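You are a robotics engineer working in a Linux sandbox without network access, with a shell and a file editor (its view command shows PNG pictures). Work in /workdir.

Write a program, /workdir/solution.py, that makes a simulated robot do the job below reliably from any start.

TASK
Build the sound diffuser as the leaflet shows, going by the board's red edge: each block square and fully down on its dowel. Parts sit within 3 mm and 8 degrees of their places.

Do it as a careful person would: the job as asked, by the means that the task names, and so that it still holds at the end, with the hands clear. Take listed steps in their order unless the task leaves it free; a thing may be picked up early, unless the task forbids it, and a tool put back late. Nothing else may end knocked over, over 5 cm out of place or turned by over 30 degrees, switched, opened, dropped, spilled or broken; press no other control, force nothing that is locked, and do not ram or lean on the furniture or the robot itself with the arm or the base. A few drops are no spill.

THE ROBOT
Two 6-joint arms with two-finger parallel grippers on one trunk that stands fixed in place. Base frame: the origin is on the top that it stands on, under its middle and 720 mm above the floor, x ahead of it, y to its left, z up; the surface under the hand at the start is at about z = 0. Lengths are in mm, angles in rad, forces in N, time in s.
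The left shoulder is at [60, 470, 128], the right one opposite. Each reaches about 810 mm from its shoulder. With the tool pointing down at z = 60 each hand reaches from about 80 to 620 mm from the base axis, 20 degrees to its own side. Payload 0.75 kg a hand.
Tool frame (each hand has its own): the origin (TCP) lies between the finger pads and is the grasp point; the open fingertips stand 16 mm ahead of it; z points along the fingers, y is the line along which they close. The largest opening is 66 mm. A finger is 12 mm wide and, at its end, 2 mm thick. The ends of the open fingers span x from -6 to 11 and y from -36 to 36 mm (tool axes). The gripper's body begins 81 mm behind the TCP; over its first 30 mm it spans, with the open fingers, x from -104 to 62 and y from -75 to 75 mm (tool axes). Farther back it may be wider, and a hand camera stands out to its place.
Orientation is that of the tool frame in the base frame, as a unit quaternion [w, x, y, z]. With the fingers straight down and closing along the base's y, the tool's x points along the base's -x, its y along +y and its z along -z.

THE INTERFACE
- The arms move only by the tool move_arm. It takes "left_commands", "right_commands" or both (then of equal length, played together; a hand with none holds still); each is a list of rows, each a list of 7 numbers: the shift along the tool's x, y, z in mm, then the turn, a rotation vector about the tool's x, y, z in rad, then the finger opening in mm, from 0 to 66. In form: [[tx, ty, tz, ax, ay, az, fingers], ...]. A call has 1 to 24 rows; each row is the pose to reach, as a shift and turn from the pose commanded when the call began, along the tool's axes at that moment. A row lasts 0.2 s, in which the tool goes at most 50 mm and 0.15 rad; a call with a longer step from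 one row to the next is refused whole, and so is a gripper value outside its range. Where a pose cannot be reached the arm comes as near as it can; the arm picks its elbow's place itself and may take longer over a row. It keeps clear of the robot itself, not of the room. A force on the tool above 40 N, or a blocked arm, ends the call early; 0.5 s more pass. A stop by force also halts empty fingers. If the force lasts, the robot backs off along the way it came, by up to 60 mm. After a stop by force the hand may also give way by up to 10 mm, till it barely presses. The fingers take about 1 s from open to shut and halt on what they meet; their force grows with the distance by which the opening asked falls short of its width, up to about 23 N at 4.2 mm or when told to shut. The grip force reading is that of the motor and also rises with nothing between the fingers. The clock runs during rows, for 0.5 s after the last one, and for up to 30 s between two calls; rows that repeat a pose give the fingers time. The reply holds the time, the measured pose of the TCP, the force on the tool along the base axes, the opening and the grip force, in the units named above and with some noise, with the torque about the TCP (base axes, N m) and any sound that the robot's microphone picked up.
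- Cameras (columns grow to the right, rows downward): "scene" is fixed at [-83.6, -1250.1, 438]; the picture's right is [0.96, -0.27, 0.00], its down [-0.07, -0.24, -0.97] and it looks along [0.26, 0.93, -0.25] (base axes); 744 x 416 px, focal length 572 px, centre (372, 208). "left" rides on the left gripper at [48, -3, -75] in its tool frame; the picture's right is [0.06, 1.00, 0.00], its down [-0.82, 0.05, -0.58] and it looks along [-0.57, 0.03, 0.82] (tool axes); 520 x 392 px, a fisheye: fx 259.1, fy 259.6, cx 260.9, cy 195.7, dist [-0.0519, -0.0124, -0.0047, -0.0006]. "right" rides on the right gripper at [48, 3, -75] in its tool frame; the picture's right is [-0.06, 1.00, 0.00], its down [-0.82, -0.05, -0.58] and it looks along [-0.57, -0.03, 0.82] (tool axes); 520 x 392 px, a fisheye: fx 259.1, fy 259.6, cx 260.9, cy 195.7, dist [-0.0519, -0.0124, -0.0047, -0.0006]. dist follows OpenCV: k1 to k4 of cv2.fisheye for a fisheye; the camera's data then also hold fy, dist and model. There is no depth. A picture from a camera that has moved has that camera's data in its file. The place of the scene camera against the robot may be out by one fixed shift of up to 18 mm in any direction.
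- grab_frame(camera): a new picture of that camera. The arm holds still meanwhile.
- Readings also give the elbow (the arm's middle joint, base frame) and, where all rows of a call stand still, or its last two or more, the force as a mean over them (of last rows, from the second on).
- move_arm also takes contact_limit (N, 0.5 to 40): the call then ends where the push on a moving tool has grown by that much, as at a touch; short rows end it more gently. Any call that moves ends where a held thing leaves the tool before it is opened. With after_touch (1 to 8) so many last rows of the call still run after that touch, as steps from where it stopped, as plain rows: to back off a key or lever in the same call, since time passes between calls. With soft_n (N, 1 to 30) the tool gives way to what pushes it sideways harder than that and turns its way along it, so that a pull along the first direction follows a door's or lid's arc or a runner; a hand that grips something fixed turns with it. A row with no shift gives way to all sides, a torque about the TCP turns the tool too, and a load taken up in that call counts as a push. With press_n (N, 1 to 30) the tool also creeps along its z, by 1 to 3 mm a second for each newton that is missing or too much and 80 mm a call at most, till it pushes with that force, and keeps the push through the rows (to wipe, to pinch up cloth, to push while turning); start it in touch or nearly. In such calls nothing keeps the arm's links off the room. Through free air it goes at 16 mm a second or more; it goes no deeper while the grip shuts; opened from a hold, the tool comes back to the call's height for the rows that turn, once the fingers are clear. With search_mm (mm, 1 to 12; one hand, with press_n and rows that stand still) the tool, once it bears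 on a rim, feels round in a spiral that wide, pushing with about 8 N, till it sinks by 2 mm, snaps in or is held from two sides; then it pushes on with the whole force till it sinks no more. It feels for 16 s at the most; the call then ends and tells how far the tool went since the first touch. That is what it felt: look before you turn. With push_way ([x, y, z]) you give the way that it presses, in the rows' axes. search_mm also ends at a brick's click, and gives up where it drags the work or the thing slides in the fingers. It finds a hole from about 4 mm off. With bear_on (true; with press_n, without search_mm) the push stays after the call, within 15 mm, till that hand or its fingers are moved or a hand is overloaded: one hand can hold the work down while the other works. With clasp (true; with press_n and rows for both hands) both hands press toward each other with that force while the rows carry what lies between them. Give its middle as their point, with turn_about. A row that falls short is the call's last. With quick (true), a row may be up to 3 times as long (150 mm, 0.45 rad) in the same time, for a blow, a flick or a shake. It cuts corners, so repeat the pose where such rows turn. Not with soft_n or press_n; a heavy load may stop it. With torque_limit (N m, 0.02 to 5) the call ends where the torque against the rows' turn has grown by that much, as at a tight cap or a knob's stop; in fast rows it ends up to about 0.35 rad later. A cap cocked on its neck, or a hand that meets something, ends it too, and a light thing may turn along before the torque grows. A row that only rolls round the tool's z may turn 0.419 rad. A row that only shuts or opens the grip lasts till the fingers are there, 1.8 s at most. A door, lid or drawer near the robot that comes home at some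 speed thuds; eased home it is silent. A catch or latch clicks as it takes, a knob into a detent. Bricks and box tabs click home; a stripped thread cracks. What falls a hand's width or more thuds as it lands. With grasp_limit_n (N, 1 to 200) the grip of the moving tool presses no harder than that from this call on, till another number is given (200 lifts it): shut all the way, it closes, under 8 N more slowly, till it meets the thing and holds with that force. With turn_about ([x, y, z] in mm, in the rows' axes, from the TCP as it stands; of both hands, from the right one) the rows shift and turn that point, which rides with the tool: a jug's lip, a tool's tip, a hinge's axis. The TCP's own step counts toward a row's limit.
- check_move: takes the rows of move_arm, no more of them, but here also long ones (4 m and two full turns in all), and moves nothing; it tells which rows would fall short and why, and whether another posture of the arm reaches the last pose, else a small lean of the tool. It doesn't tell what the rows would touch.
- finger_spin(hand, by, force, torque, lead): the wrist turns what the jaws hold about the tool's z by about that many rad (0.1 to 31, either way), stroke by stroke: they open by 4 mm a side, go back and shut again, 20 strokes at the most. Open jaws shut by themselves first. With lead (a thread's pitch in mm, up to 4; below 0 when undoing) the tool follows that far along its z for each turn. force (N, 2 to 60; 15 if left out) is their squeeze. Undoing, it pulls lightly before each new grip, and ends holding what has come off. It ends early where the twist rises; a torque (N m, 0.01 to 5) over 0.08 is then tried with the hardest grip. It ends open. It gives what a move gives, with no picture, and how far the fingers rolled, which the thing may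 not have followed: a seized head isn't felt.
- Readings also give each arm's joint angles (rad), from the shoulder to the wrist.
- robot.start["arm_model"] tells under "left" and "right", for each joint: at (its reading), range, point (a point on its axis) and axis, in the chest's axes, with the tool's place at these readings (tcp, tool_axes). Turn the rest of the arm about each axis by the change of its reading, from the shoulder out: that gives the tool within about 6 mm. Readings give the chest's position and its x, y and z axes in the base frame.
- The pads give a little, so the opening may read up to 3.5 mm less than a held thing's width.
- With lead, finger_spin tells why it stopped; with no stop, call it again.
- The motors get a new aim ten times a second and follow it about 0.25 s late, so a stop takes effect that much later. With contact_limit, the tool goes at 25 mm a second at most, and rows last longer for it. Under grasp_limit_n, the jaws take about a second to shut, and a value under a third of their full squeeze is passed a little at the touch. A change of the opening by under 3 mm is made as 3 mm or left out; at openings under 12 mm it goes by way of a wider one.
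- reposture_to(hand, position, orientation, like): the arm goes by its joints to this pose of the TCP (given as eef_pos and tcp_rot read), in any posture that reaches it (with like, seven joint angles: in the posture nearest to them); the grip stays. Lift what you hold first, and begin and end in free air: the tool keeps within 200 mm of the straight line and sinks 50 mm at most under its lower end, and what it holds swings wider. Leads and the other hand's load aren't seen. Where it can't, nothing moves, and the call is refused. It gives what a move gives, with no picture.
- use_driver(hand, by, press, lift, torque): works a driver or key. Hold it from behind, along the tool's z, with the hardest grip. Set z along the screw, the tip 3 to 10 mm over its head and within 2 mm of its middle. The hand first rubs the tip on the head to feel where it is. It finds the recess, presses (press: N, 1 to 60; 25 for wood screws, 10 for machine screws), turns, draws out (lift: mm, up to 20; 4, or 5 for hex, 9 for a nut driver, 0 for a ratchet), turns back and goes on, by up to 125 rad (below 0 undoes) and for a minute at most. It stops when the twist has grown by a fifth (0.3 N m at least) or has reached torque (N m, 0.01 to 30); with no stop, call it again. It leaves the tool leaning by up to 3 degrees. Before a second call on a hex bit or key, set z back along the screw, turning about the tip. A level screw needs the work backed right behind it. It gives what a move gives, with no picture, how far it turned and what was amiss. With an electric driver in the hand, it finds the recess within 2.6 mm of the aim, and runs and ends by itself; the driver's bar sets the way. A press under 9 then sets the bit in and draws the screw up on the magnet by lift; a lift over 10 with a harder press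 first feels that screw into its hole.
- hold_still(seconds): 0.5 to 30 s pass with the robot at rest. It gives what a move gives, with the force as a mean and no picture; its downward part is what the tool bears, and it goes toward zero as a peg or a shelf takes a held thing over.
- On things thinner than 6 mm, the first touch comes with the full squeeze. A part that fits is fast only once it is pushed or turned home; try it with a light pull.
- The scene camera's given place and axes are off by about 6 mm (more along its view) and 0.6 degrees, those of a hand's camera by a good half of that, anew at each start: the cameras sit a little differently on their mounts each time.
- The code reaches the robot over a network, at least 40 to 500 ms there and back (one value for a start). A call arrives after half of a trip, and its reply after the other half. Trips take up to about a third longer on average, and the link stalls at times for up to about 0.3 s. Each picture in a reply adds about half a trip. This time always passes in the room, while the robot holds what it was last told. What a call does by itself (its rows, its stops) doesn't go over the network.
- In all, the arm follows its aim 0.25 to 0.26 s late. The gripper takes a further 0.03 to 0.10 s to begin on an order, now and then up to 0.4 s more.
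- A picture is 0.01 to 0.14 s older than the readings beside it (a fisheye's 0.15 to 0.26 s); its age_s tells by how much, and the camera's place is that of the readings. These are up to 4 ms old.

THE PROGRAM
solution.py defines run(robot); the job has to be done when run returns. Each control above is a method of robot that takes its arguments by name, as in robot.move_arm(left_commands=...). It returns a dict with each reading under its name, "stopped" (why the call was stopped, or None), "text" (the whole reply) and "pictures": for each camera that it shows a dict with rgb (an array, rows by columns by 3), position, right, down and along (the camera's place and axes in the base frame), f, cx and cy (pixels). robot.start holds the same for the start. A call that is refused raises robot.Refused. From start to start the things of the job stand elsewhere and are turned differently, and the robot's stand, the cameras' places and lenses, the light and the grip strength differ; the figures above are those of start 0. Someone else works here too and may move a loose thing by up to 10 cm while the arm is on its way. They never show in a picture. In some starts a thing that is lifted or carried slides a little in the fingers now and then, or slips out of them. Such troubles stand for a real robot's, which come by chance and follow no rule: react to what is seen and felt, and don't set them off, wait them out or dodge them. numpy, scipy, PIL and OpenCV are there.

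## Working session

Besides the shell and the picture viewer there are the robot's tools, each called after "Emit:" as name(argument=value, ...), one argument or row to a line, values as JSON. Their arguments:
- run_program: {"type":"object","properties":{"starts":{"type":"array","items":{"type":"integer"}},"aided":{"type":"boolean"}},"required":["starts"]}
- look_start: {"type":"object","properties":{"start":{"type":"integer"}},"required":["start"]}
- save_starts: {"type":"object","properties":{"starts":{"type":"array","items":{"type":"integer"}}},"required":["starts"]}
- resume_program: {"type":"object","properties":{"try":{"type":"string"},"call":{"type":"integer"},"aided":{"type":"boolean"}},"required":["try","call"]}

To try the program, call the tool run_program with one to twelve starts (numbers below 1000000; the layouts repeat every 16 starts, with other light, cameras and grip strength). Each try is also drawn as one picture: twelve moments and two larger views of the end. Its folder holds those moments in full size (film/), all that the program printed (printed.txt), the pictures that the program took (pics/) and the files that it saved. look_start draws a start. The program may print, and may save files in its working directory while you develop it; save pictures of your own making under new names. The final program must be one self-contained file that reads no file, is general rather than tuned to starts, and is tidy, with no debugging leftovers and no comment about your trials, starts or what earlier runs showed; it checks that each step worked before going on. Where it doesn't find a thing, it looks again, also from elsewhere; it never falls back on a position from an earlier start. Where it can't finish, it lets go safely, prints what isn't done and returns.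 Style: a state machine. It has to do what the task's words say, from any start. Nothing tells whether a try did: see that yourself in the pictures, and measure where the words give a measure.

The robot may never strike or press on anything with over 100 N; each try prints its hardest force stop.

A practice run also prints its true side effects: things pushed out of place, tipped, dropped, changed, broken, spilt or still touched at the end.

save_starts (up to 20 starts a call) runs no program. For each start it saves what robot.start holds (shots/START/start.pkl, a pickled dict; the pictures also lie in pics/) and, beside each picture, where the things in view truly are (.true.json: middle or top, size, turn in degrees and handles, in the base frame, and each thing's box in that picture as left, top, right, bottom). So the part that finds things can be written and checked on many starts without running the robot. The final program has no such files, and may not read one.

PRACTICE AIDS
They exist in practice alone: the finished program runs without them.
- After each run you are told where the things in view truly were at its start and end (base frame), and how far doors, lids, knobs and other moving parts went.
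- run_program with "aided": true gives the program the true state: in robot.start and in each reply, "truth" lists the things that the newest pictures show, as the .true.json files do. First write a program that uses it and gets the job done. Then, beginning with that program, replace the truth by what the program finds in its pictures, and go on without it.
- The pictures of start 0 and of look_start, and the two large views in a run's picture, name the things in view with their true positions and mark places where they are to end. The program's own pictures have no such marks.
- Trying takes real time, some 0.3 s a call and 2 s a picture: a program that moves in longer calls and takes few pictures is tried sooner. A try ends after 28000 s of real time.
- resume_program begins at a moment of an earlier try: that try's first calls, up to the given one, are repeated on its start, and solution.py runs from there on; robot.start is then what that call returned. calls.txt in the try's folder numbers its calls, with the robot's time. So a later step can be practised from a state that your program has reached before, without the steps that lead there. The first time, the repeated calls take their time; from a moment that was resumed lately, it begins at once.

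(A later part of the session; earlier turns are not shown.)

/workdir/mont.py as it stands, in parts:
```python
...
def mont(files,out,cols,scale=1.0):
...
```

Emit:
run_program(
  starts=[64,65,66,67,68,69,70,71,72,73,74,75],
)

```text
start 64: the program ran to its end; ended at 899 s after 573 calls; force stops 0; side effects: none; picture: runs/028_start64/film.png
truly, at the start (base frame, mm): diffuser block middle [92.0, 223.0, 15.0], turned 155.0 degrees; diffuser block middle [47.0, -174.0, 15.0], turned -54.0 degrees; diffuser block middle [220.0, -293.0, 15.0], turned 136.0 degrees; diffuser block middle [221.0, 256.0, 15.0], turned 32.0 degrees; diffuser block middle [345.0, -176.0, 28.0], turned -82.0 degrees; diffuser block middle [408.0, 159.0, 28.0], turned -105.0 degrees; diffuser block middle [306.0, 202.0, 28.0], turned 64.0 degrees; diffuser block middle [135.0, -142.0, 28.0], turned -36.0 degrees; diffuser block middle [187.0, -410.0, 28.0], turned 110.0 degrees; diffuser block middle [197.0, 54.0, 40.0], turned -23.0 degrees; diffuser block middle [346.0, 321.0, 40.0], turned -69.0 degrees; diffuser block middle [515.0, 268.0, 40.0], turned -60.0 degrees; diffuser block middle [310.0, -254.0, 40.0], turned 78.0 degrees; diffuser block middle [502.0, 176.0, 40.0], turned -107.0 degrees; diffuser block middle [495.0, -363.0, 53.0], turned -134.0 degrees; diffuser block middle [368.0, -285.0, 53.0], turned -3.0 degrees
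truly, at the end (base frame, mm): diffuser block middle [368.0, -80.0, 33.0], turned -180.0 degrees; diffuser block middle [328.0, 80.0, 33.0], turned 0.0 degrees; diffuser block middle [408.0, -80.0, 46.0], turned -90.0 degrees; diffuser block middle [328.0, 0.0, 46.0], turned 90.0 degrees; diffuser block middle [288.0, 80.0, 46.0], turned 90.0 degrees; diffuser block middle [288.0, -80.0, 46.0], turned -90.0 degrees; diffuser block middle [408.0, 80.0, 46.0], turned 180.0 degrees; diffuser block middle [408.0, -40.0, 58.0], turned -1.0 degrees; diffuser block middle [288.0, 40.0, 58.0], turned -90.0 degrees; diffuser block middle [368.0, 80.0, 58.0], turned 1.0 degrees; diffuser block middle [328.0, -80.0, 58.0], turned -89.0 degrees; diffuser block middle [368.0, 0.0, 58.0], turned 1.0 degrees; diffuser block middle [288.0, 0.0, 71.0], turned -91.0 degrees; diffuser block middle [368.0, -40.0, 71.0], turned 180.0 degrees; diffuser block middle [408.0, 40.0, 71.0], turned 0.0 degrees; diffuser block middle [328.0, 40.0, 71.0], turned -180.0 degrees

start 65: the program ran to its end; ended at 975 s after 578 calls; force stops 0; side effects: none; picture: runs/028_start65/film.png
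truly, at the start (base frame, mm): diffuser block middle [278.0, 321.0, 15.0], turned -55.0 degrees; diffuser block middle [265.0, -170.0, 15.0], turned -25.0 degrees; diffuser block middle [238.0, -323.0, 15.0], turned 64.0 degrees; diffuser block middle [184.0, 191.0, 15.0], turned 87.0 degrees; diffuser block middle [391.0, -176.0, 28.0], turned 99.0 degrees; diffuser block middle [325.0, 235.0, 28.0], turned 18.0 degrees; diffuser block middle [155.0, 74.0, 28.0], turned 119.0 degrees; diffuser block middle [158.0, -200.0, 28.0], turned -99.0 degrees; diffuser block middle [404.0, -367.0, 28.0], turned -36.0 degrees; diffuser block middle [293.0, 175.0, 40.0], turned -90.0 degrees; diffuser block middle [341.0, 408.0, 40.0], turned -97.0 degrees; diffuser block middle [572.0, 284.0, 40.0], turned 99.0 degrees; diffuser block middle [321.0, -250.0, 40.0], turned -77.0 degrees; diffuser block middle [430.0, 180.0, 40.0], turned -3.0 degrees; diffuser block middle [316.0, -320.0, 53.0], turned -169.0 degrees; diffuser block middle [446.0, -255.0, 53.0], turned -93.0 degrees
truly, at the end (base frame, mm): diffuser block middle [328.0, 80.0, 33.0], turned -90.0 degrees; diffuser block middle [368.0, -80.0, 33.0], turned 0.0 degrees; diffuser block middle [328.0, 0.0, 46.0], turned -180.0 degrees; diffuser block middle [288.0, 80.0, 46.0], turned -1.0 degrees; diffuser block middle [408.0, 80.0, 46.0], turned 90.0 degrees; diffuser block middle [408.0, -80.0, 46.0], turned 180.0 degrees; diffuser block middle [288.0, -80.0, 46.0], turned -1.0 degrees; diffuser block middle [288.0, 40.0, 58.0], turned -90.0 degrees; diffuser block middle [368.0, 80.0, 58.0], turned -90.0 degrees; diffuser block middle [408.0, -40.0, 58.0], turned -90.0 degrees; diffuser block middle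 [328.0, -80.0, 58.0], turned 1.0 degrees; diffuser block middle [368.0, 0.0, 58.0], turned -90.0 degrees; diffuser block middle [368.0, -40.0, 71.0], turned 90.0 degrees; diffuser block middle [288.0, 0.0, 71.0], turned -90.0 degrees; diffuser block middle [408.0, 40.0, 71.0], turned 90.0 degrees; diffuser block middle [328.0, 40.0, 71.0], turned 0.0 degrees

start 66: the program ran to its end; ended at 979 s after 644 calls; force stops 0; side effects: none; picture: runs/028_start66/film.png
truly, at the start (base frame, mm): diffuser block middle [117.0, 173.0, 15.0], turned 137.0 degrees; diffuser block middle [71.0, -227.0, 15.0], turned -12.0 degrees; diffuser block middle [348.0, -442.0, 15.0], turned -125.0 degrees; diffuser block middle [265.0, 247.0, 15.0], turned 16.0 degrees; diffuser block middle [320.0, -221.0, 28.0], turned -71.0 degrees; diffuser block middle [354.0, 190.0, 28.0], turned -74.0 degrees; diffuser block middle [118.0, -10.0, 28.0], turned -59.0 degrees; diffuser block middle [163.0, -192.0, 28.0], turned -117.0 degrees; diffuser block middle [427.0, -412.0, 28.0], turned 47.0 degrees; diffuser block middle [349.0, 115.0, 40.0], turned 86.0 degrees; diffuser block middle [371.0, 264.0, 40.0], turned -87.0 degrees; diffuser block middle [607.0, 330.0, 40.0], turned 63.0 degrees; diffuser block middle [309.0, -294.0, 40.0], turned -66.0 degrees; diffuser block middle [464.0, 118.0, 40.0], turned 169.0 degrees; diffuser block middle [504.0, -365.0, 53.0], turned 116.0 degrees; diffuser block middle [496.0, -202.0, 53.0], turned -101.0 degrees
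truly, at the end (base frame, mm): diffuser block middle [328.0, 31.0, 33.0], turned 89.0 degrees; diffuser block middle [407.0, -49.0, 33.0], turned -91.0 degrees; diffuser block middle [367.0, -129.0, 33.0], turned -1.0 degrees; diffuser block middle [327.0, -88.0, 33.0], turned -91.0 degrees; diffuser block middle [287.0, -128.0, 46.0], turned 179.0 degrees; diffuser block middle [288.0, 32.0, 46.0], turned -91.0 degrees; diffuser block middle [407.0, -129.0, 46.0], turned 179.0 degrees; diffuser block middle [327.0, -49.0, 46.0], turned 89.0 degrees; diffuser block middle [407.0, -89.0, 58.0], turned 89.0 degrees; diffuser block middle [368.0, 31.0, 58.0], turned -91.0 degrees; diffuser block middle [368.0, -49.0, 58.0], turned -1.0 degrees; diffuser block middle [327.0, -128.0, 58.0], turned 89.0 degrees; diffuser block middle [288.0, -8.0, 58.0], turned 89.0 degrees; diffuser block middle [367.0, -89.0, 71.0], turned 179.0 degrees; diffuser block middle [408.0, -9.0, 71.0], turned -92.0 degrees; diffuser block middle [328.0, -9.0, 71.0], turned -1.0 degrees

start 67: the program ran to its end; ended at 1144 s after 585 calls; force stops 0; side effects: none; picture: runs/028_start67/film.png
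truly, at the start (base frame, mm): diffuser block middle [103.0, 185.0, 15.0], turned 120.0 degrees; diffuser block middle [141.0, -238.0, 15.0], turned -135.0 degrees; diffuser block middle [219.0, -308.0, 15.0], turned -79.0 degrees; diffuser block middle [154.0, 254.0, 15.0], turned -39.0 degrees; diffuser block middle [339.0, -173.0, 28.0], turned -104.0 degrees; diffuser block middle [259.0, 179.0, 28.0], turned -177.0 degrees; diffuser block middle [138.0, 112.0, 28.0], turned 63.0 degrees; diffuser block middle [133.0, -77.0, 28.0], turned 136.0 degrees; diffuser block middle [354.0, -390.0, 28.0], turned -146.0 degrees; diffuser block middle [319.0, 168.0, 40.0], turned -167.0 degrees; diffuser block middle [325.0, 301.0, 40.0], turned -67.0 degrees; diffuser block middle [512.0, 339.0, 40.0], turned -114.0 degrees; diffuser block middle [324.0, -264.0, 40.0], turned -108.0 degrees; diffuser block middle [419.0, 194.0, 40.0], turned -112.0 degrees; diffuser block middle [400.0, -307.0, 53.0], turned -126.0 degrees; diffuser block middle [550.0, -214.0, 53.0], turned -58.0 degrees
truly, at the end (base frame, mm): diffuser block middle [368.0, -80.0, 33.0], turned -90.0 degrees; diffuser block middle [328.0, -40.0, 33.0], turned 1.0 degrees; diffuser block middle [328.0, 80.0, 33.0], turned -90.0 degrees; diffuser block middle [328.0, 0.0, 46.0], turned 1.0 degrees; diffuser block middle [288.0, 80.0, 46.0], turned 180.0 degrees; diffuser block middle [408.0, 80.0, 46.0], turned 90.0 degrees; diffuser block middle [288.0, -80.0, 46.0], turned 90.0 degrees; diffuser block middle [408.0, -80.0, 46.0], turned -179.0 degrees; diffuser block middle [368.0, 0.0, 58.0], turned 91.0 degrees; diffuser block middle [368.0, 80.0, 58.0], turned 0.0 degrees; diffuser block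 middle [408.0, -40.0, 58.0], turned 90.0 degrees; diffuser block middle [328.0, -80.0, 58.0], turned 91.0 degrees; diffuser block middle [288.0, 40.0, 58.0], turned 91.0 degrees; diffuser block middle [368.0, -40.0, 71.0], turned 0.0 degrees; diffuser block middle [328.0, 40.0, 71.0], turned 0.0 degrees; diffuser block middle [408.0, 40.0, 71.0], turned -180.0 degrees

start 68: the program ran to its end; ended at 882 s after 580 calls; force stops 0; side effects: none; picture: runs/028_start68/film.png
truly, at the start (base frame, mm): diffuser block middle [310.0, 440.0, 15.0], turned 10.0 degrees; diffuser block middle [102.0, -50.0, 15.0], turned 165.0 degrees; diffuser block middle [200.0, -194.0, 15.0], turned -92.0 degrees; diffuser block middle [203.0, 321.0, 15.0], turned -99.0 degrees; diffuser block middle [268.0, -174.0, 28.0], turned 17.0 degrees; diffuser block middle [292.0, 270.0, 28.0], turned 173.0 degrees; diffuser block middle [211.0, 160.0, 28.0], turned 67.0 degrees; diffuser block middle [175.0, 19.0, 28.0], turned 98.0 degrees; diffuser block middle [326.0, -320.0, 28.0], turned -65.0 degrees; diffuser block middle [287.0, 206.0, 40.0], turned -85.0 degrees; diffuser block middle [315.0, 365.0, 40.0], turned 116.0 degrees; diffuser block middle [394.0, 435.0, 40.0], turned -62.0 degrees; diffuser block middle [353.0, -205.0, 40.0], turned -59.0 degrees; diffuser block middle [464.0, 242.0, 40.0], turned 113.0 degrees; diffuser block middle [419.0, -296.0, 53.0], turned -9.0 degrees; diffuser block middle [421.0, -209.0, 53.0], turned -71.0 degrees
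truly, at the end (base frame, mm): diffuser block middle [328.0, 130.0, 33.0], turned -180.0 degrees; diffuser block middle [408.0, 50.0, 33.0], turned 180.0 degrees; diffuser block middle [368.0, -30.0, 33.0], turned 0.0 degrees; diffuser block middle [328.0, 10.0, 33.0], turned -180.0 degrees; diffuser block middle [288.0, -30.0, 46.0], turned -90.0 degrees; diffuser block middle [328.0, 50.0, 46.0], turned -180.0 degrees; diffuser block middle [408.0, 130.0, 46.0], turned 91.0 degrees; diffuser block middle [288.0, 130.0, 46.0], turned 180.0 degrees; diffuser block middle [408.0, -30.0, 46.0], turned -90.0 degrees; diffuser block middle [288.0, 90.0, 58.0], turned -90.0 degrees; diffuser block middle [408.0, 10.0, 58.0], turned 90.0 degrees; diffuser block middle [368.0, 130.0, 58.0], turned -90.0 degrees; diffuser block middle [328.0, -30.0, 58.0], turned -89.0 degrees; diffuser block middle [368.0, 50.0, 58.0], turned 0.0 degrees; diffuser block middle [288.0, 50.0, 71.0], turned 0.0 degrees; diffuser block middle [368.0, 10.0, 71.0], turned -90.0 degrees

start 69: the program ran to its end; ended at 1050 s after 577 calls; force stops 0; side effects: none; picture: runs/028_start69/film.png
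truly, at the start (base frame, mm): diffuser block middle [128.0, 280.0, 15.0], turned 110.0 degrees; diffuser block middle [101.0, -136.0, 15.0], turned -51.0 degrees; diffuser block middle [245.0, -249.0, 15.0], turned 138.0 degrees; diffuser block middle [104.0, 130.0, 15.0], turned 100.0 degrees; diffuser block middle [330.0, -248.0, 28.0], turned -84.0 degrees; diffuser block middle [338.0, 207.0, 28.0], turned -134.0 degrees; diffuser block middle [165.0, -40.0, 28.0], turned 135.0 degrees; diffuser block middle [178.0, -123.0, 28.0], turned 156.0 degrees; diffuser block middle [216.0, -445.0, 28.0], turned -31.0 degrees; diffuser block middle [304.0, 109.0, 40.0], turned -73.0 degrees; diffuser block middle [311.0, 327.0, 40.0], turned -9.0 degrees; diffuser block middle [495.0, 297.0, 40.0], turned -76.0 degrees; diffuser block middle [301.0, -339.0, 40.0], turned -122.0 degrees; diffuser block middle [368.0, 113.0, 40.0], turned -91.0 degrees; diffuser block middle [443.0, -361.0, 53.0], turned 1.0 degrees; diffuser block middle [402.0, -306.0, 53.0], turned -90.0 degrees
truly, at the end (base frame, mm): diffuser block middle [328.0, 30.0, 33.0], turned 90.0 degrees; diffuser block middle [328.0, -90.0, 33.0], turned 0.0 degrees; diffuser block middle [368.0, -130.0, 33.0], turned -180.0 degrees; diffuser block middle [408.0, -50.0, 33.0], turned 0.0 degrees; diffuser block middle [408.0, -130.0, 46.0], turned -180.0 degrees; diffuser block middle [288.0, 30.0, 46.0], turned -90.0 degrees; diffuser block middle [408.0, 30.0, 46.0], turned 90.0 degrees; diffuser block middle [328.0, -50.0, 46.0], turned -179.0 degrees; diffuser block middle [288.0, -130.0, 46.0], turned 1.0 degrees; diffuser block middle [408.0, -90.0, 58.0], turned -89.0 degrees; diffuser block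 middle [368.0, 30.0, 58.0], turned 0.0 degrees; diffuser block middle [288.0, -10.0, 58.0], turned -179.0 degrees; diffuser block middle [328.0, -130.0, 58.0], turned 1.0 degrees; diffuser block middle [368.0, -50.0, 58.0], turned -179.0 degrees; diffuser block middle [408.0, -10.0, 71.0], turned 0.0 degrees; diffuser block middle [368.0, -90.0, 71.0], turned -90.0 degrees

start 70: the program ran to its end; ended at 1107 s after 606 calls; force stops 0; side effects: none; picture: runs/028_start70/film.png
truly, at the start (base frame, mm): diffuser block middle [180.0, 299.0, 15.0], turned -9.0 degrees; diffuser block middle [277.0, -100.0, 15.0], turned -178.0 degrees; diffuser block middle [265.0, -160.0, 15.0], turned -94.0 degrees; diffuser block middle [246.0, 279.0, 15.0], turned -114.0 degrees; diffuser block middle [203.0, 53.0, 28.0], turned -80.0 degrees; diffuser block middle [329.0, 354.0, 28.0], turned -93.0 degrees; diffuser block middle [113.0, 200.0, 28.0], turned -71.0 degrees; diffuser block middle [196.0, -95.0, 28.0], turned -61.0 degrees; diffuser block middle [312.0, -277.0, 28.0], turned 89.0 degrees; diffuser block middle [351.0, 263.0, 40.0], turned -99.0 degrees; diffuser block middle [391.0, 436.0, 40.0], turned -85.0 degrees; diffuser block middle [518.0, 419.0, 40.0], turned 103.0 degrees; diffuser block middle [367.0, -182.0, 40.0], turned -162.0 degrees; diffuser block middle [443.0, 259.0, 40.0], turned 26.0 degrees; diffuser block middle [422.0, -299.0, 53.0], turned 23.0 degrees; diffuser block middle [398.0, -116.0, 53.0], turned -108.0 degrees
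truly, at the end (base frame, mm): diffuser block middle [328.0, 180.0, 33.0], turned 0.0 degrees; diffuser block middle [368.0, 20.0, 33.0], turned -180.0 degrees; diffuser block middle [328.0, 60.0, 33.0], turned 90.0 degrees; diffuser block middle [408.0, 100.0, 33.0], turned -90.0 degrees; diffuser block middle [328.0, 100.0, 46.0], turned -90.0 degrees; diffuser block middle [408.0, 180.0, 46.0], turned -90.0 degrees; diffuser block middle [288.0, 180.0, 46.0], turned 1.0 degrees; diffuser block middle [408.0, 20.0, 46.0], turned -1.0 degrees; diffuser block middle [288.0, 20.0, 46.0], turned 0.0 degrees; diffuser block middle [368.0, 100.0, 58.0], turned 0.0 degrees; diffuser block middle [368.0, 180.0, 58.0], turned -90.0 degrees; diffuser block middle [408.0, 60.0, 58.0], turned 0.0 degrees; diffuser block middle [328.0, 20.0, 58.0], turned 90.0 degrees; diffuser block middle [288.0, 140.0, 58.0], turned 1.0 degrees; diffuser block middle [328.0, 140.0, 71.0], turned 0.0 degrees; diffuser block middle [288.0, 100.0, 71.0], turned -1.0 degrees

start 71: the program ran to its end; ended at 928 s after 598 calls; force stops 0; side effects: none; picture: runs/028_start71/film.png
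truly, at the start (base frame, mm): diffuser block middle [293.0, 342.0, 15.0], turned -174.0 degrees; diffuser block middle [169.0, -176.0, 15.0], turned -72.0 degrees; diffuser block middle [245.0, -226.0, 15.0], turned 66.0 degrees; diffuser block middle [139.0, 281.0, 15.0], turned 149.0 degrees; diffuser block middle [267.0, -102.0, 28.0], turned -1.0 degrees; diffuser block middle [384.0, 331.0, 28.0], turned -80.0 degrees; diffuser block middle [216.0, 180.0, 28.0], turned -84.0 degrees; diffuser block middle [154.0, -36.0, 28.0], turned -36.0 degrees; diffuser block middle [377.0, -352.0, 28.0], turned -137.0 degrees; diffuser block middle [250.0, 249.0, 40.0], turned -119.0 degrees; diffuser block middle [314.0, 402.0, 40.0], turned 170.0 degrees; diffuser block middle [484.0, 391.0, 40.0], turned 171.0 degrees; diffuser block middle [321.0, -194.0, 40.0], turned 104.0 degrees; diffuser block middle [407.0, 217.0, 40.0], turned 61.0 degrees; diffuser block middle [509.0, -214.0, 53.0], turned -116.0 degrees; diffuser block middle [441.0, -242.0, 53.0], turned 68.0 degrees
truly, at the end (base frame, mm): diffuser block middle [328.0, 130.0, 33.0], turned 180.0 degrees; diffuser block middle [328.0, 10.0, 33.0], turned 0.0 degrees; diffuser block middle [368.0, -30.0, 33.0], turned 90.0 degrees; diffuser block middle [408.0, 50.0, 33.0], turned -180.0 degrees; diffuser block middle [408.0, -30.0, 46.0], turned 90.0 degrees; diffuser block middle [328.0, 50.0, 46.0], turned 180.0 degrees; diffuser block middle [288.0, 130.0, 46.0], turned 0.0 degrees; diffuser block middle [408.0, 130.0, 46.0], turned 0.0 degrees; diffuser block middle [288.0, -30.0, 46.0], turned -90.0 degrees; diffuser block middle [368.0, 50.0, 58.0], turned 89.0 degrees; diffuser block middle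 [288.0, 90.0, 58.0], turned 90.0 degrees; diffuser block middle [408.0, 10.0, 58.0], turned 179.0 degrees; diffuser block middle [328.0, -30.0, 58.0], turned -89.0 degrees; diffuser block middle [368.0, 130.0, 58.0], turned 91.0 degrees; diffuser block middle [368.0, 10.0, 71.0], turned -90.0 degrees; diffuser block middle [288.0, 50.0, 71.0], turned -180.0 degrees

start 72: the program ran to its end; ended at 1052 s after 622 calls; force stops 0; side effects: none; picture: runs/028_start72/film.png
truly, at the start (base frame, mm): diffuser block middle [267.0, 401.0, 15.0], turned 144.0 degrees; diffuser block middle [168.0, -307.0, 15.0], turned -92.0 degrees; diffuser block middle [179.0, -405.0, 15.0], turned -106.0 degrees; diffuser block middle [178.0, 234.0, 15.0], turned 115.0 degrees; diffuser block middle [312.0, -213.0, 28.0], turned -112.0 degrees; diffuser block middle [322.0, 218.0, 28.0], turned -126.0 degrees; diffuser block middle [173.0, 19.0, 28.0], turned 24.0 degrees; diffuser block middle [231.0, -237.0, 28.0], turned -67.0 degrees; diffuser block middle [354.0, -481.0, 28.0], turned 4.0 degrees; diffuser block middle [294.0, 128.0, 40.0], turned -147.0 degrees; diffuser block middle [315.0, 313.0, 40.0], turned -4.0 degrees; diffuser block middle [515.0, 318.0, 40.0], turned 172.0 degrees; diffuser block middle [310.0, -339.0, 40.0], turned 55.0 degrees; diffuser block middle [384.0, 139.0, 40.0], turned -107.0 degrees; diffuser block middle [396.0, -368.0, 53.0], turned 96.0 degrees; diffuser block middle [484.0, -235.0, 53.0], turned 129.0 degrees
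truly, at the end (base frame, mm): diffuser block middle [328.0, 30.0, 33.0], turned 90.0 degrees; diffuser block middle [368.0, -130.0, 33.0], turned -91.0 degrees; diffuser block middle [408.0, -50.0, 33.0], turned 0.0 degrees; diffuser block middle [328.0, -90.0, 33.0], turned 0.0 degrees; diffuser block middle [328.0, -50.0, 46.0], turned -90.0 degrees; diffuser block middle [288.0, 30.0, 46.0], turned -90.0 degrees; diffuser block middle [408.0, 30.0, 46.0], turned 1.0 degrees; diffuser block middle [288.0, -130.0, 46.0], turned -90.0 degrees; diffuser block middle [408.0, -130.0, 46.0], turned 0.0 degrees; diffuser block middle [408.0, -90.0, 58.0], turned -90.0 degrees; diffuser block middle [368.0, 30.0, 58.0], turned 0.0 degrees; diffuser block middle [368.0, -50.0, 58.0], turned -179.0 degrees; diffuser block middle [328.0, -130.0, 58.0], turned -90.0 degrees; diffuser block middle [288.0, -10.0, 58.0], turned 180.0 degrees; diffuser block middle [328.0, -10.0, 71.0], turned -90.0 degrees; diffuser block middle [288.0, -50.0, 71.0], turned 179.0 degrees

start 73: the program ran to its end; ended at 1123 s after 585 calls; force stops 0; side effects: none; picture: runs/028_start73/film.png
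truly, at the start (base frame, mm): diffuser block middle [114.0, 280.0, 15.0], turned 55.0 degrees; diffuser block middle [273.0, -320.0, 15.0], turned -55.0 degrees; diffuser block middle [177.0, -265.0, 15.0], turned -133.0 degrees; diffuser block middle [43.0, 118.0, 15.0], turned -158.0 degrees; diffuser block middle [296.0, -166.0, 28.0], turned -63.0 degrees; diffuser block middle [255.0, 243.0, 28.0], turned -178.0 degrees; diffuser block middle [130.0, 105.0, 28.0], turned 76.0 degrees; diffuser block middle [163.0, -74.0, 28.0], turned -95.0 degrees; diffuser block middle [446.0, -377.0, 28.0], turned 150.0 degrees; diffuser block middle [299.0, 171.0, 40.0], turned -112.0 degrees; diffuser block middle [275.0, 382.0, 40.0], turned 178.0 degrees; diffuser block middle [362.0, 359.0, 40.0], turned 104.0 degrees; diffuser block middle [406.0, -241.0, 40.0], turned 35.0 degrees; diffuser block middle [455.0, 186.0, 40.0], turned -68.0 degrees; diffuser block middle [576.0, -360.0, 53.0], turned 19.0 degrees; diffuser block middle [533.0, -289.0, 53.0], turned -100.0 degrees
truly, at the end (base frame, mm): diffuser block middle [328.0, -40.0, 33.0], turned 0.0 degrees; diffuser block middle [368.0, -80.0, 33.0], turned -90.0 degrees; diffuser block middle [328.0, 80.0, 33.0], turned -180.0 degrees; diffuser block middle [288.0, -80.0, 46.0], turned -89.0 degrees; diffuser block middle [408.0, 80.0, 46.0], turned 179.0 degrees; diffuser block middle [288.0, 80.0, 46.0], turned 180.0 degrees; diffuser block middle [328.0, 0.0, 46.0], turned -90.0 degrees; diffuser block middle [408.0, -80.0, 46.0], turned -179.0 degrees; diffuser block middle [368.0, 80.0, 58.0], turned -90.0 degrees; diffuser block middle [368.0, 0.0, 58.0], turned -1.0 degrees; diffuser block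 middle [288.0, 40.0, 58.0], turned 89.0 degrees; diffuser block middle [328.0, -80.0, 58.0], turned 1.0 degrees; diffuser block middle [408.0, -40.0, 58.0], turned -90.0 degrees; diffuser block middle [328.0, 40.0, 71.0], turned 90.0 degrees; diffuser block middle [288.0, 0.0, 71.0], turned 0.0 degrees; diffuser block middle [408.0, 40.0, 71.0], turned 179.0 degrees

start 74: the program ran to its end; ended at 904 s after 597 calls; force stops 0; side effects: none; picture: runs/028_start74/film.png
truly, at the start (base frame, mm): diffuser block middle [123.0, 259.0, 15.0], turned 100.0 degrees; diffuser block middle [135.0, -193.0, 15.0], turned 98.0 degrees; diffuser block middle [295.0, -276.0, 15.0], turned 43.0 degrees; diffuser block middle [279.0, 254.0, 15.0], turned -119.0 degrees; diffuser block middle [328.0, -177.0, 28.0], turned -127.0 degrees; diffuser block middle [348.0, 244.0, 28.0], turned -80.0 degrees; diffuser block middle [186.0, 83.0, 28.0], turned 33.0 degrees; diffuser block middle [122.0, -87.0, 28.0], turned 104.0 degrees; diffuser block middle [287.0, -424.0, 28.0], turned 87.0 degrees; diffuser block middle [380.0, 181.0, 40.0], turned -100.0 degrees; diffuser block middle [267.0, 355.0, 40.0], turned -107.0 degrees; diffuser block middle [388.0, 328.0, 40.0], turned -8.0 degrees; diffuser block middle [421.0, -212.0, 40.0], turned -64.0 degrees; diffuser block middle [475.0, 161.0, 40.0], turned -90.0 degrees; diffuser block middle [494.0, -342.0, 53.0], turned -117.0 degrees; diffuser block middle [386.0, -294.0, 53.0], turned -84.0 degrees
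truly, at the end (base frame, mm): diffuser block middle [408.0, 0.0, 33.0], turned 1.0 degrees; diffuser block middle [368.0, -80.0, 33.0], turned 90.0 degrees; diffuser block middle [328.0, -40.0, 33.0], turned 0.0 degrees; diffuser block middle [328.0, 80.0, 33.0], turned 180.0 degrees; diffuser block middle [328.0, 0.0, 46.0], turned -90.0 degrees; diffuser block middle [408.0, 80.0, 46.0], turned -90.0 degrees; diffuser block middle [288.0, 80.0, 46.0], turned 89.0 degrees; diffuser block middle [408.0, -80.0, 46.0], turned 0.0 degrees; diffuser block middle [288.0, -80.0, 46.0], turned 90.0 degrees; diffuser block middle [408.0, -40.0, 58.0], turned -180.0 degrees; diffuser block middle [368.0, 80.0, 58.0], turned -91.0 degrees; diffuser block middle [288.0, 40.0, 58.0], turned -90.0 degrees; diffuser block middle [328.0, -80.0, 58.0], turned 91.0 degrees; diffuser block middle [368.0, 0.0, 58.0], turned 179.0 degrees; diffuser block middle [288.0, 0.0, 71.0], turned 0.0 degrees; diffuser block middle [368.0, -40.0, 71.0], turned -180.0 degrees

start 75: the program ran to its end; ended at 966 s after 632 calls; force stops 0; side effects: none; picture: runs/028_start75/film.png
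truly, at the start (base frame, mm): diffuser block middle [182.0, 254.0, 15.0], turned 35.0 degrees; diffuser block middle [191.0, -111.0, 15.0], turned -125.0 degrees; diffuser block middle [167.0, -329.0, 15.0], turned -93.0 degrees; diffuser block middle [211.0, 347.0, 15.0], turned -57.0 degrees; diffuser block middle [188.0, -44.0, 28.0], turned -118.0 degrees; diffuser block middle [352.0, 291.0, 28.0], turned -116.0 degrees; diffuser block middle [156.0, 167.0, 28.0], turned -94.0 degrees; diffuser block middle [95.0, -16.0, 28.0], turned 148.0 degrees; diffuser block middle [354.0, -316.0, 28.0], turned -70.0 degrees; diffuser block middle [331.0, 207.0, 40.0], turned -74.0 degrees; diffuser block middle [354.0, 383.0, 40.0], turned -72.0 degrees; diffuser block middle [531.0, 405.0, 40.0], turned 96.0 degrees; diffuser block middle [387.0, -186.0, 40.0], turned 174.0 degrees; diffuser block middle [413.0, 219.0, 40.0], turned 13.0 degrees; diffuser block middle [438.0, -324.0, 53.0], turned -21.0 degrees; diffuser block middle [493.0, -155.0, 53.0], turned -53.0 degrees
truly, at the end (base frame, mm): diffuser block middle [408.0, 50.0, 33.0], turned 90.0 degrees; diffuser block middle [328.0, 10.0, 33.0], turned -90.0 degrees; diffuser block middle [368.0, -30.0, 33.0], turned -1.0 degrees; diffuser block middle [328.0, 130.0, 33.0], turned -91.0 degrees; diffuser block middle [288.0, -30.0, 46.0], turned 179.0 degrees; diffuser block middle [408.0, 130.0, 46.0], turned 0.0 degrees; diffuser block middle [328.0, 50.0, 46.0], turned -90.0 degrees; diffuser block middle [288.0, 130.0, 46.0], turned 180.0 degrees; diffuser block middle [408.0, -30.0, 46.0], turned -90.0 degrees; diffuser block middle [288.0, 90.0, 58.0], turned -90.0 degrees; diffuser block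 middle [368.0, 50.0, 58.0], turned 90.0 degrees; diffuser block middle [408.0, 10.0, 58.0], turned 180.0 degrees; diffuser block middle [328.0, -30.0, 58.0], turned -90.0 degrees; diffuser block middle [368.0, 130.0, 58.0], turned 0.0 degrees; diffuser block middle [408.0, 90.0, 71.0], turned 89.0 degrees; diffuser block middle [368.0, 10.0, 71.0], turned 0.0 degrees
```

```bash
cd /workdir; for d in runs/028_start*; do echo "$d: printed=[$(cat $d/printed.txt)] pics=$(ls $d/pics/*.png | wc -l)"; done; ls runs/028_start64 runs/028_start64/film; ls runs/028_start64/pics | tail -8; sed -n '60,70p' runs/028_start64/calls.txt | cut -c1-250; cat mont.py
```

```text
runs/028_start64: printed=[] pics=159
runs/028_start65: printed=[] pics=159
runs/028_start66: printed=[] pics=169
runs/028_start67: printed=[] pics=159
runs/028_start68: printed=[] pics=160
runs/028_start69: printed=[] pics=160
runs/028_start70: printed=[] pics=169
runs/028_start71: printed=[] pics=165
runs/028_start72: printed=[] pics=161
runs/028_start73: printed=[] pics=159
runs/028_start74: printed=[] pics=161
runs/028_start75: printed=[] pics=162
runs/028_start64:
calls.txt
film
film.png
pics
printed.txt
solution.py

runs/028_start64/film:
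00_0s.png
01_38s.png
02_63s.png
03_100s.png
04_152s.png
05_221s.png
06_283s.png
07_392s.png
08_483s.png
09_667s.png
10_783s.png
11_899s.png
616_right.json
616_right.png
618_right.json
618_right.png
620_right.json
620_right.png
622_right.json
622_right.png
60 100.0 s grab_frame
61 128.7 s move_arm
62 131.7 s move_arm
63 131.8 s grab_frame
64 136.9 s move_arm
65 137.0 s grab_frame
66 138.9 s move_arm
67 139.0 s grab_frame
68 141.1 s move_arm
69 142.1 s move_arm
70 144.3 s move_arm
import cv2,sys,numpy as np
def mont(files,out,cols,scale=1.0):
    ims=[cv2.imread(f) if isinstance(f,str) else f for f in files]
    if scale!=1: ims=[cv2.resize(i,None,fx=scale,fy=scale,interpolation=cv2.INTER_CUBIC if scale>1 else cv2.INTER_AREA) for i in ims]
    h=max(i.shape[0] for i in ims);w=max(i.shape[1] for i in ims)
    rows=(len(ims)+cols-1)//cols
    o=np.zeros((rows*h,cols*w,3),np.uint8)
    for k,i in enumerate(ims):
        o[k//cols*h:k//cols*h+i.shape[0],k%cols*w:k%cols*w+i.shape[1]]=i
    cv2.imwrite(out,o)
if __name__=='__main__':
    mont(sys.argv[4:],sys.argv[1],int(sys.argv[2]),float(sys.argv[3]))
```

View /workdir/runs/028_start66/film.png

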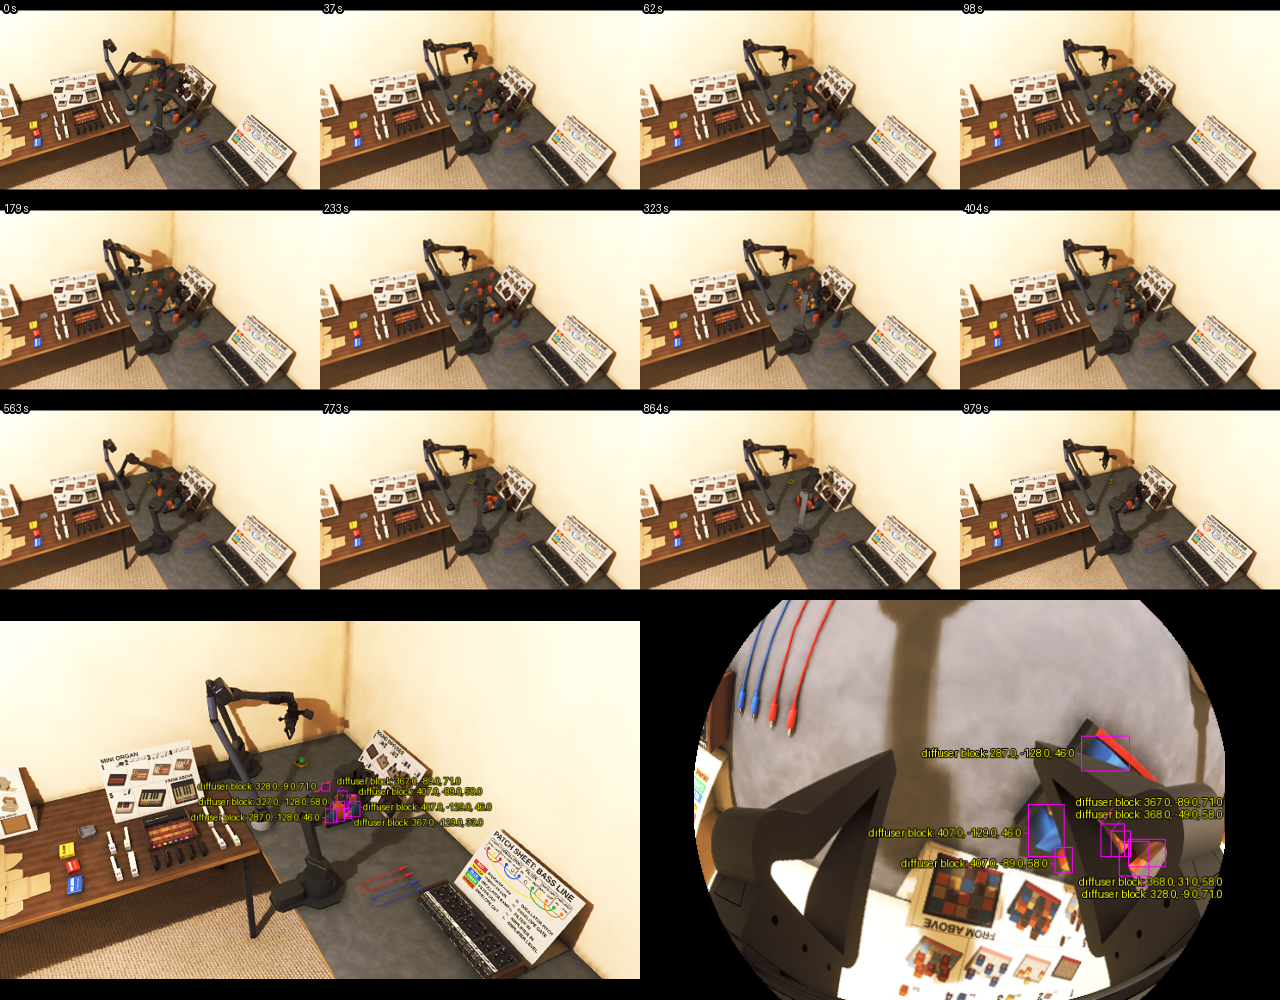

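```bash
cd /workdir && cat > fin.py <<'E'
import glob,sys,cv2
from mont import mont
ims=[]
for r in sys.argv[2:]:
    f=sorted(glob.glob(f'runs/{r}/pics/*.png'))[-4:]
    for g in f:
        im=cv2.imread(g)[10:300,110:410].copy();cv2.putText(im,r[-2:],(4,18),0,.6,(255,255,255),2);ims.append(im)
mont(ims,sys.argv[1],4,1.1)
E
python fin.py v/a.png 028_start6{4,5,6,7}; python fin.py v/b.png 028_start{68,69,70,71}; python fin.py v/c.png 028_start7{2,3,4,5}
```

```text
(no output)
```

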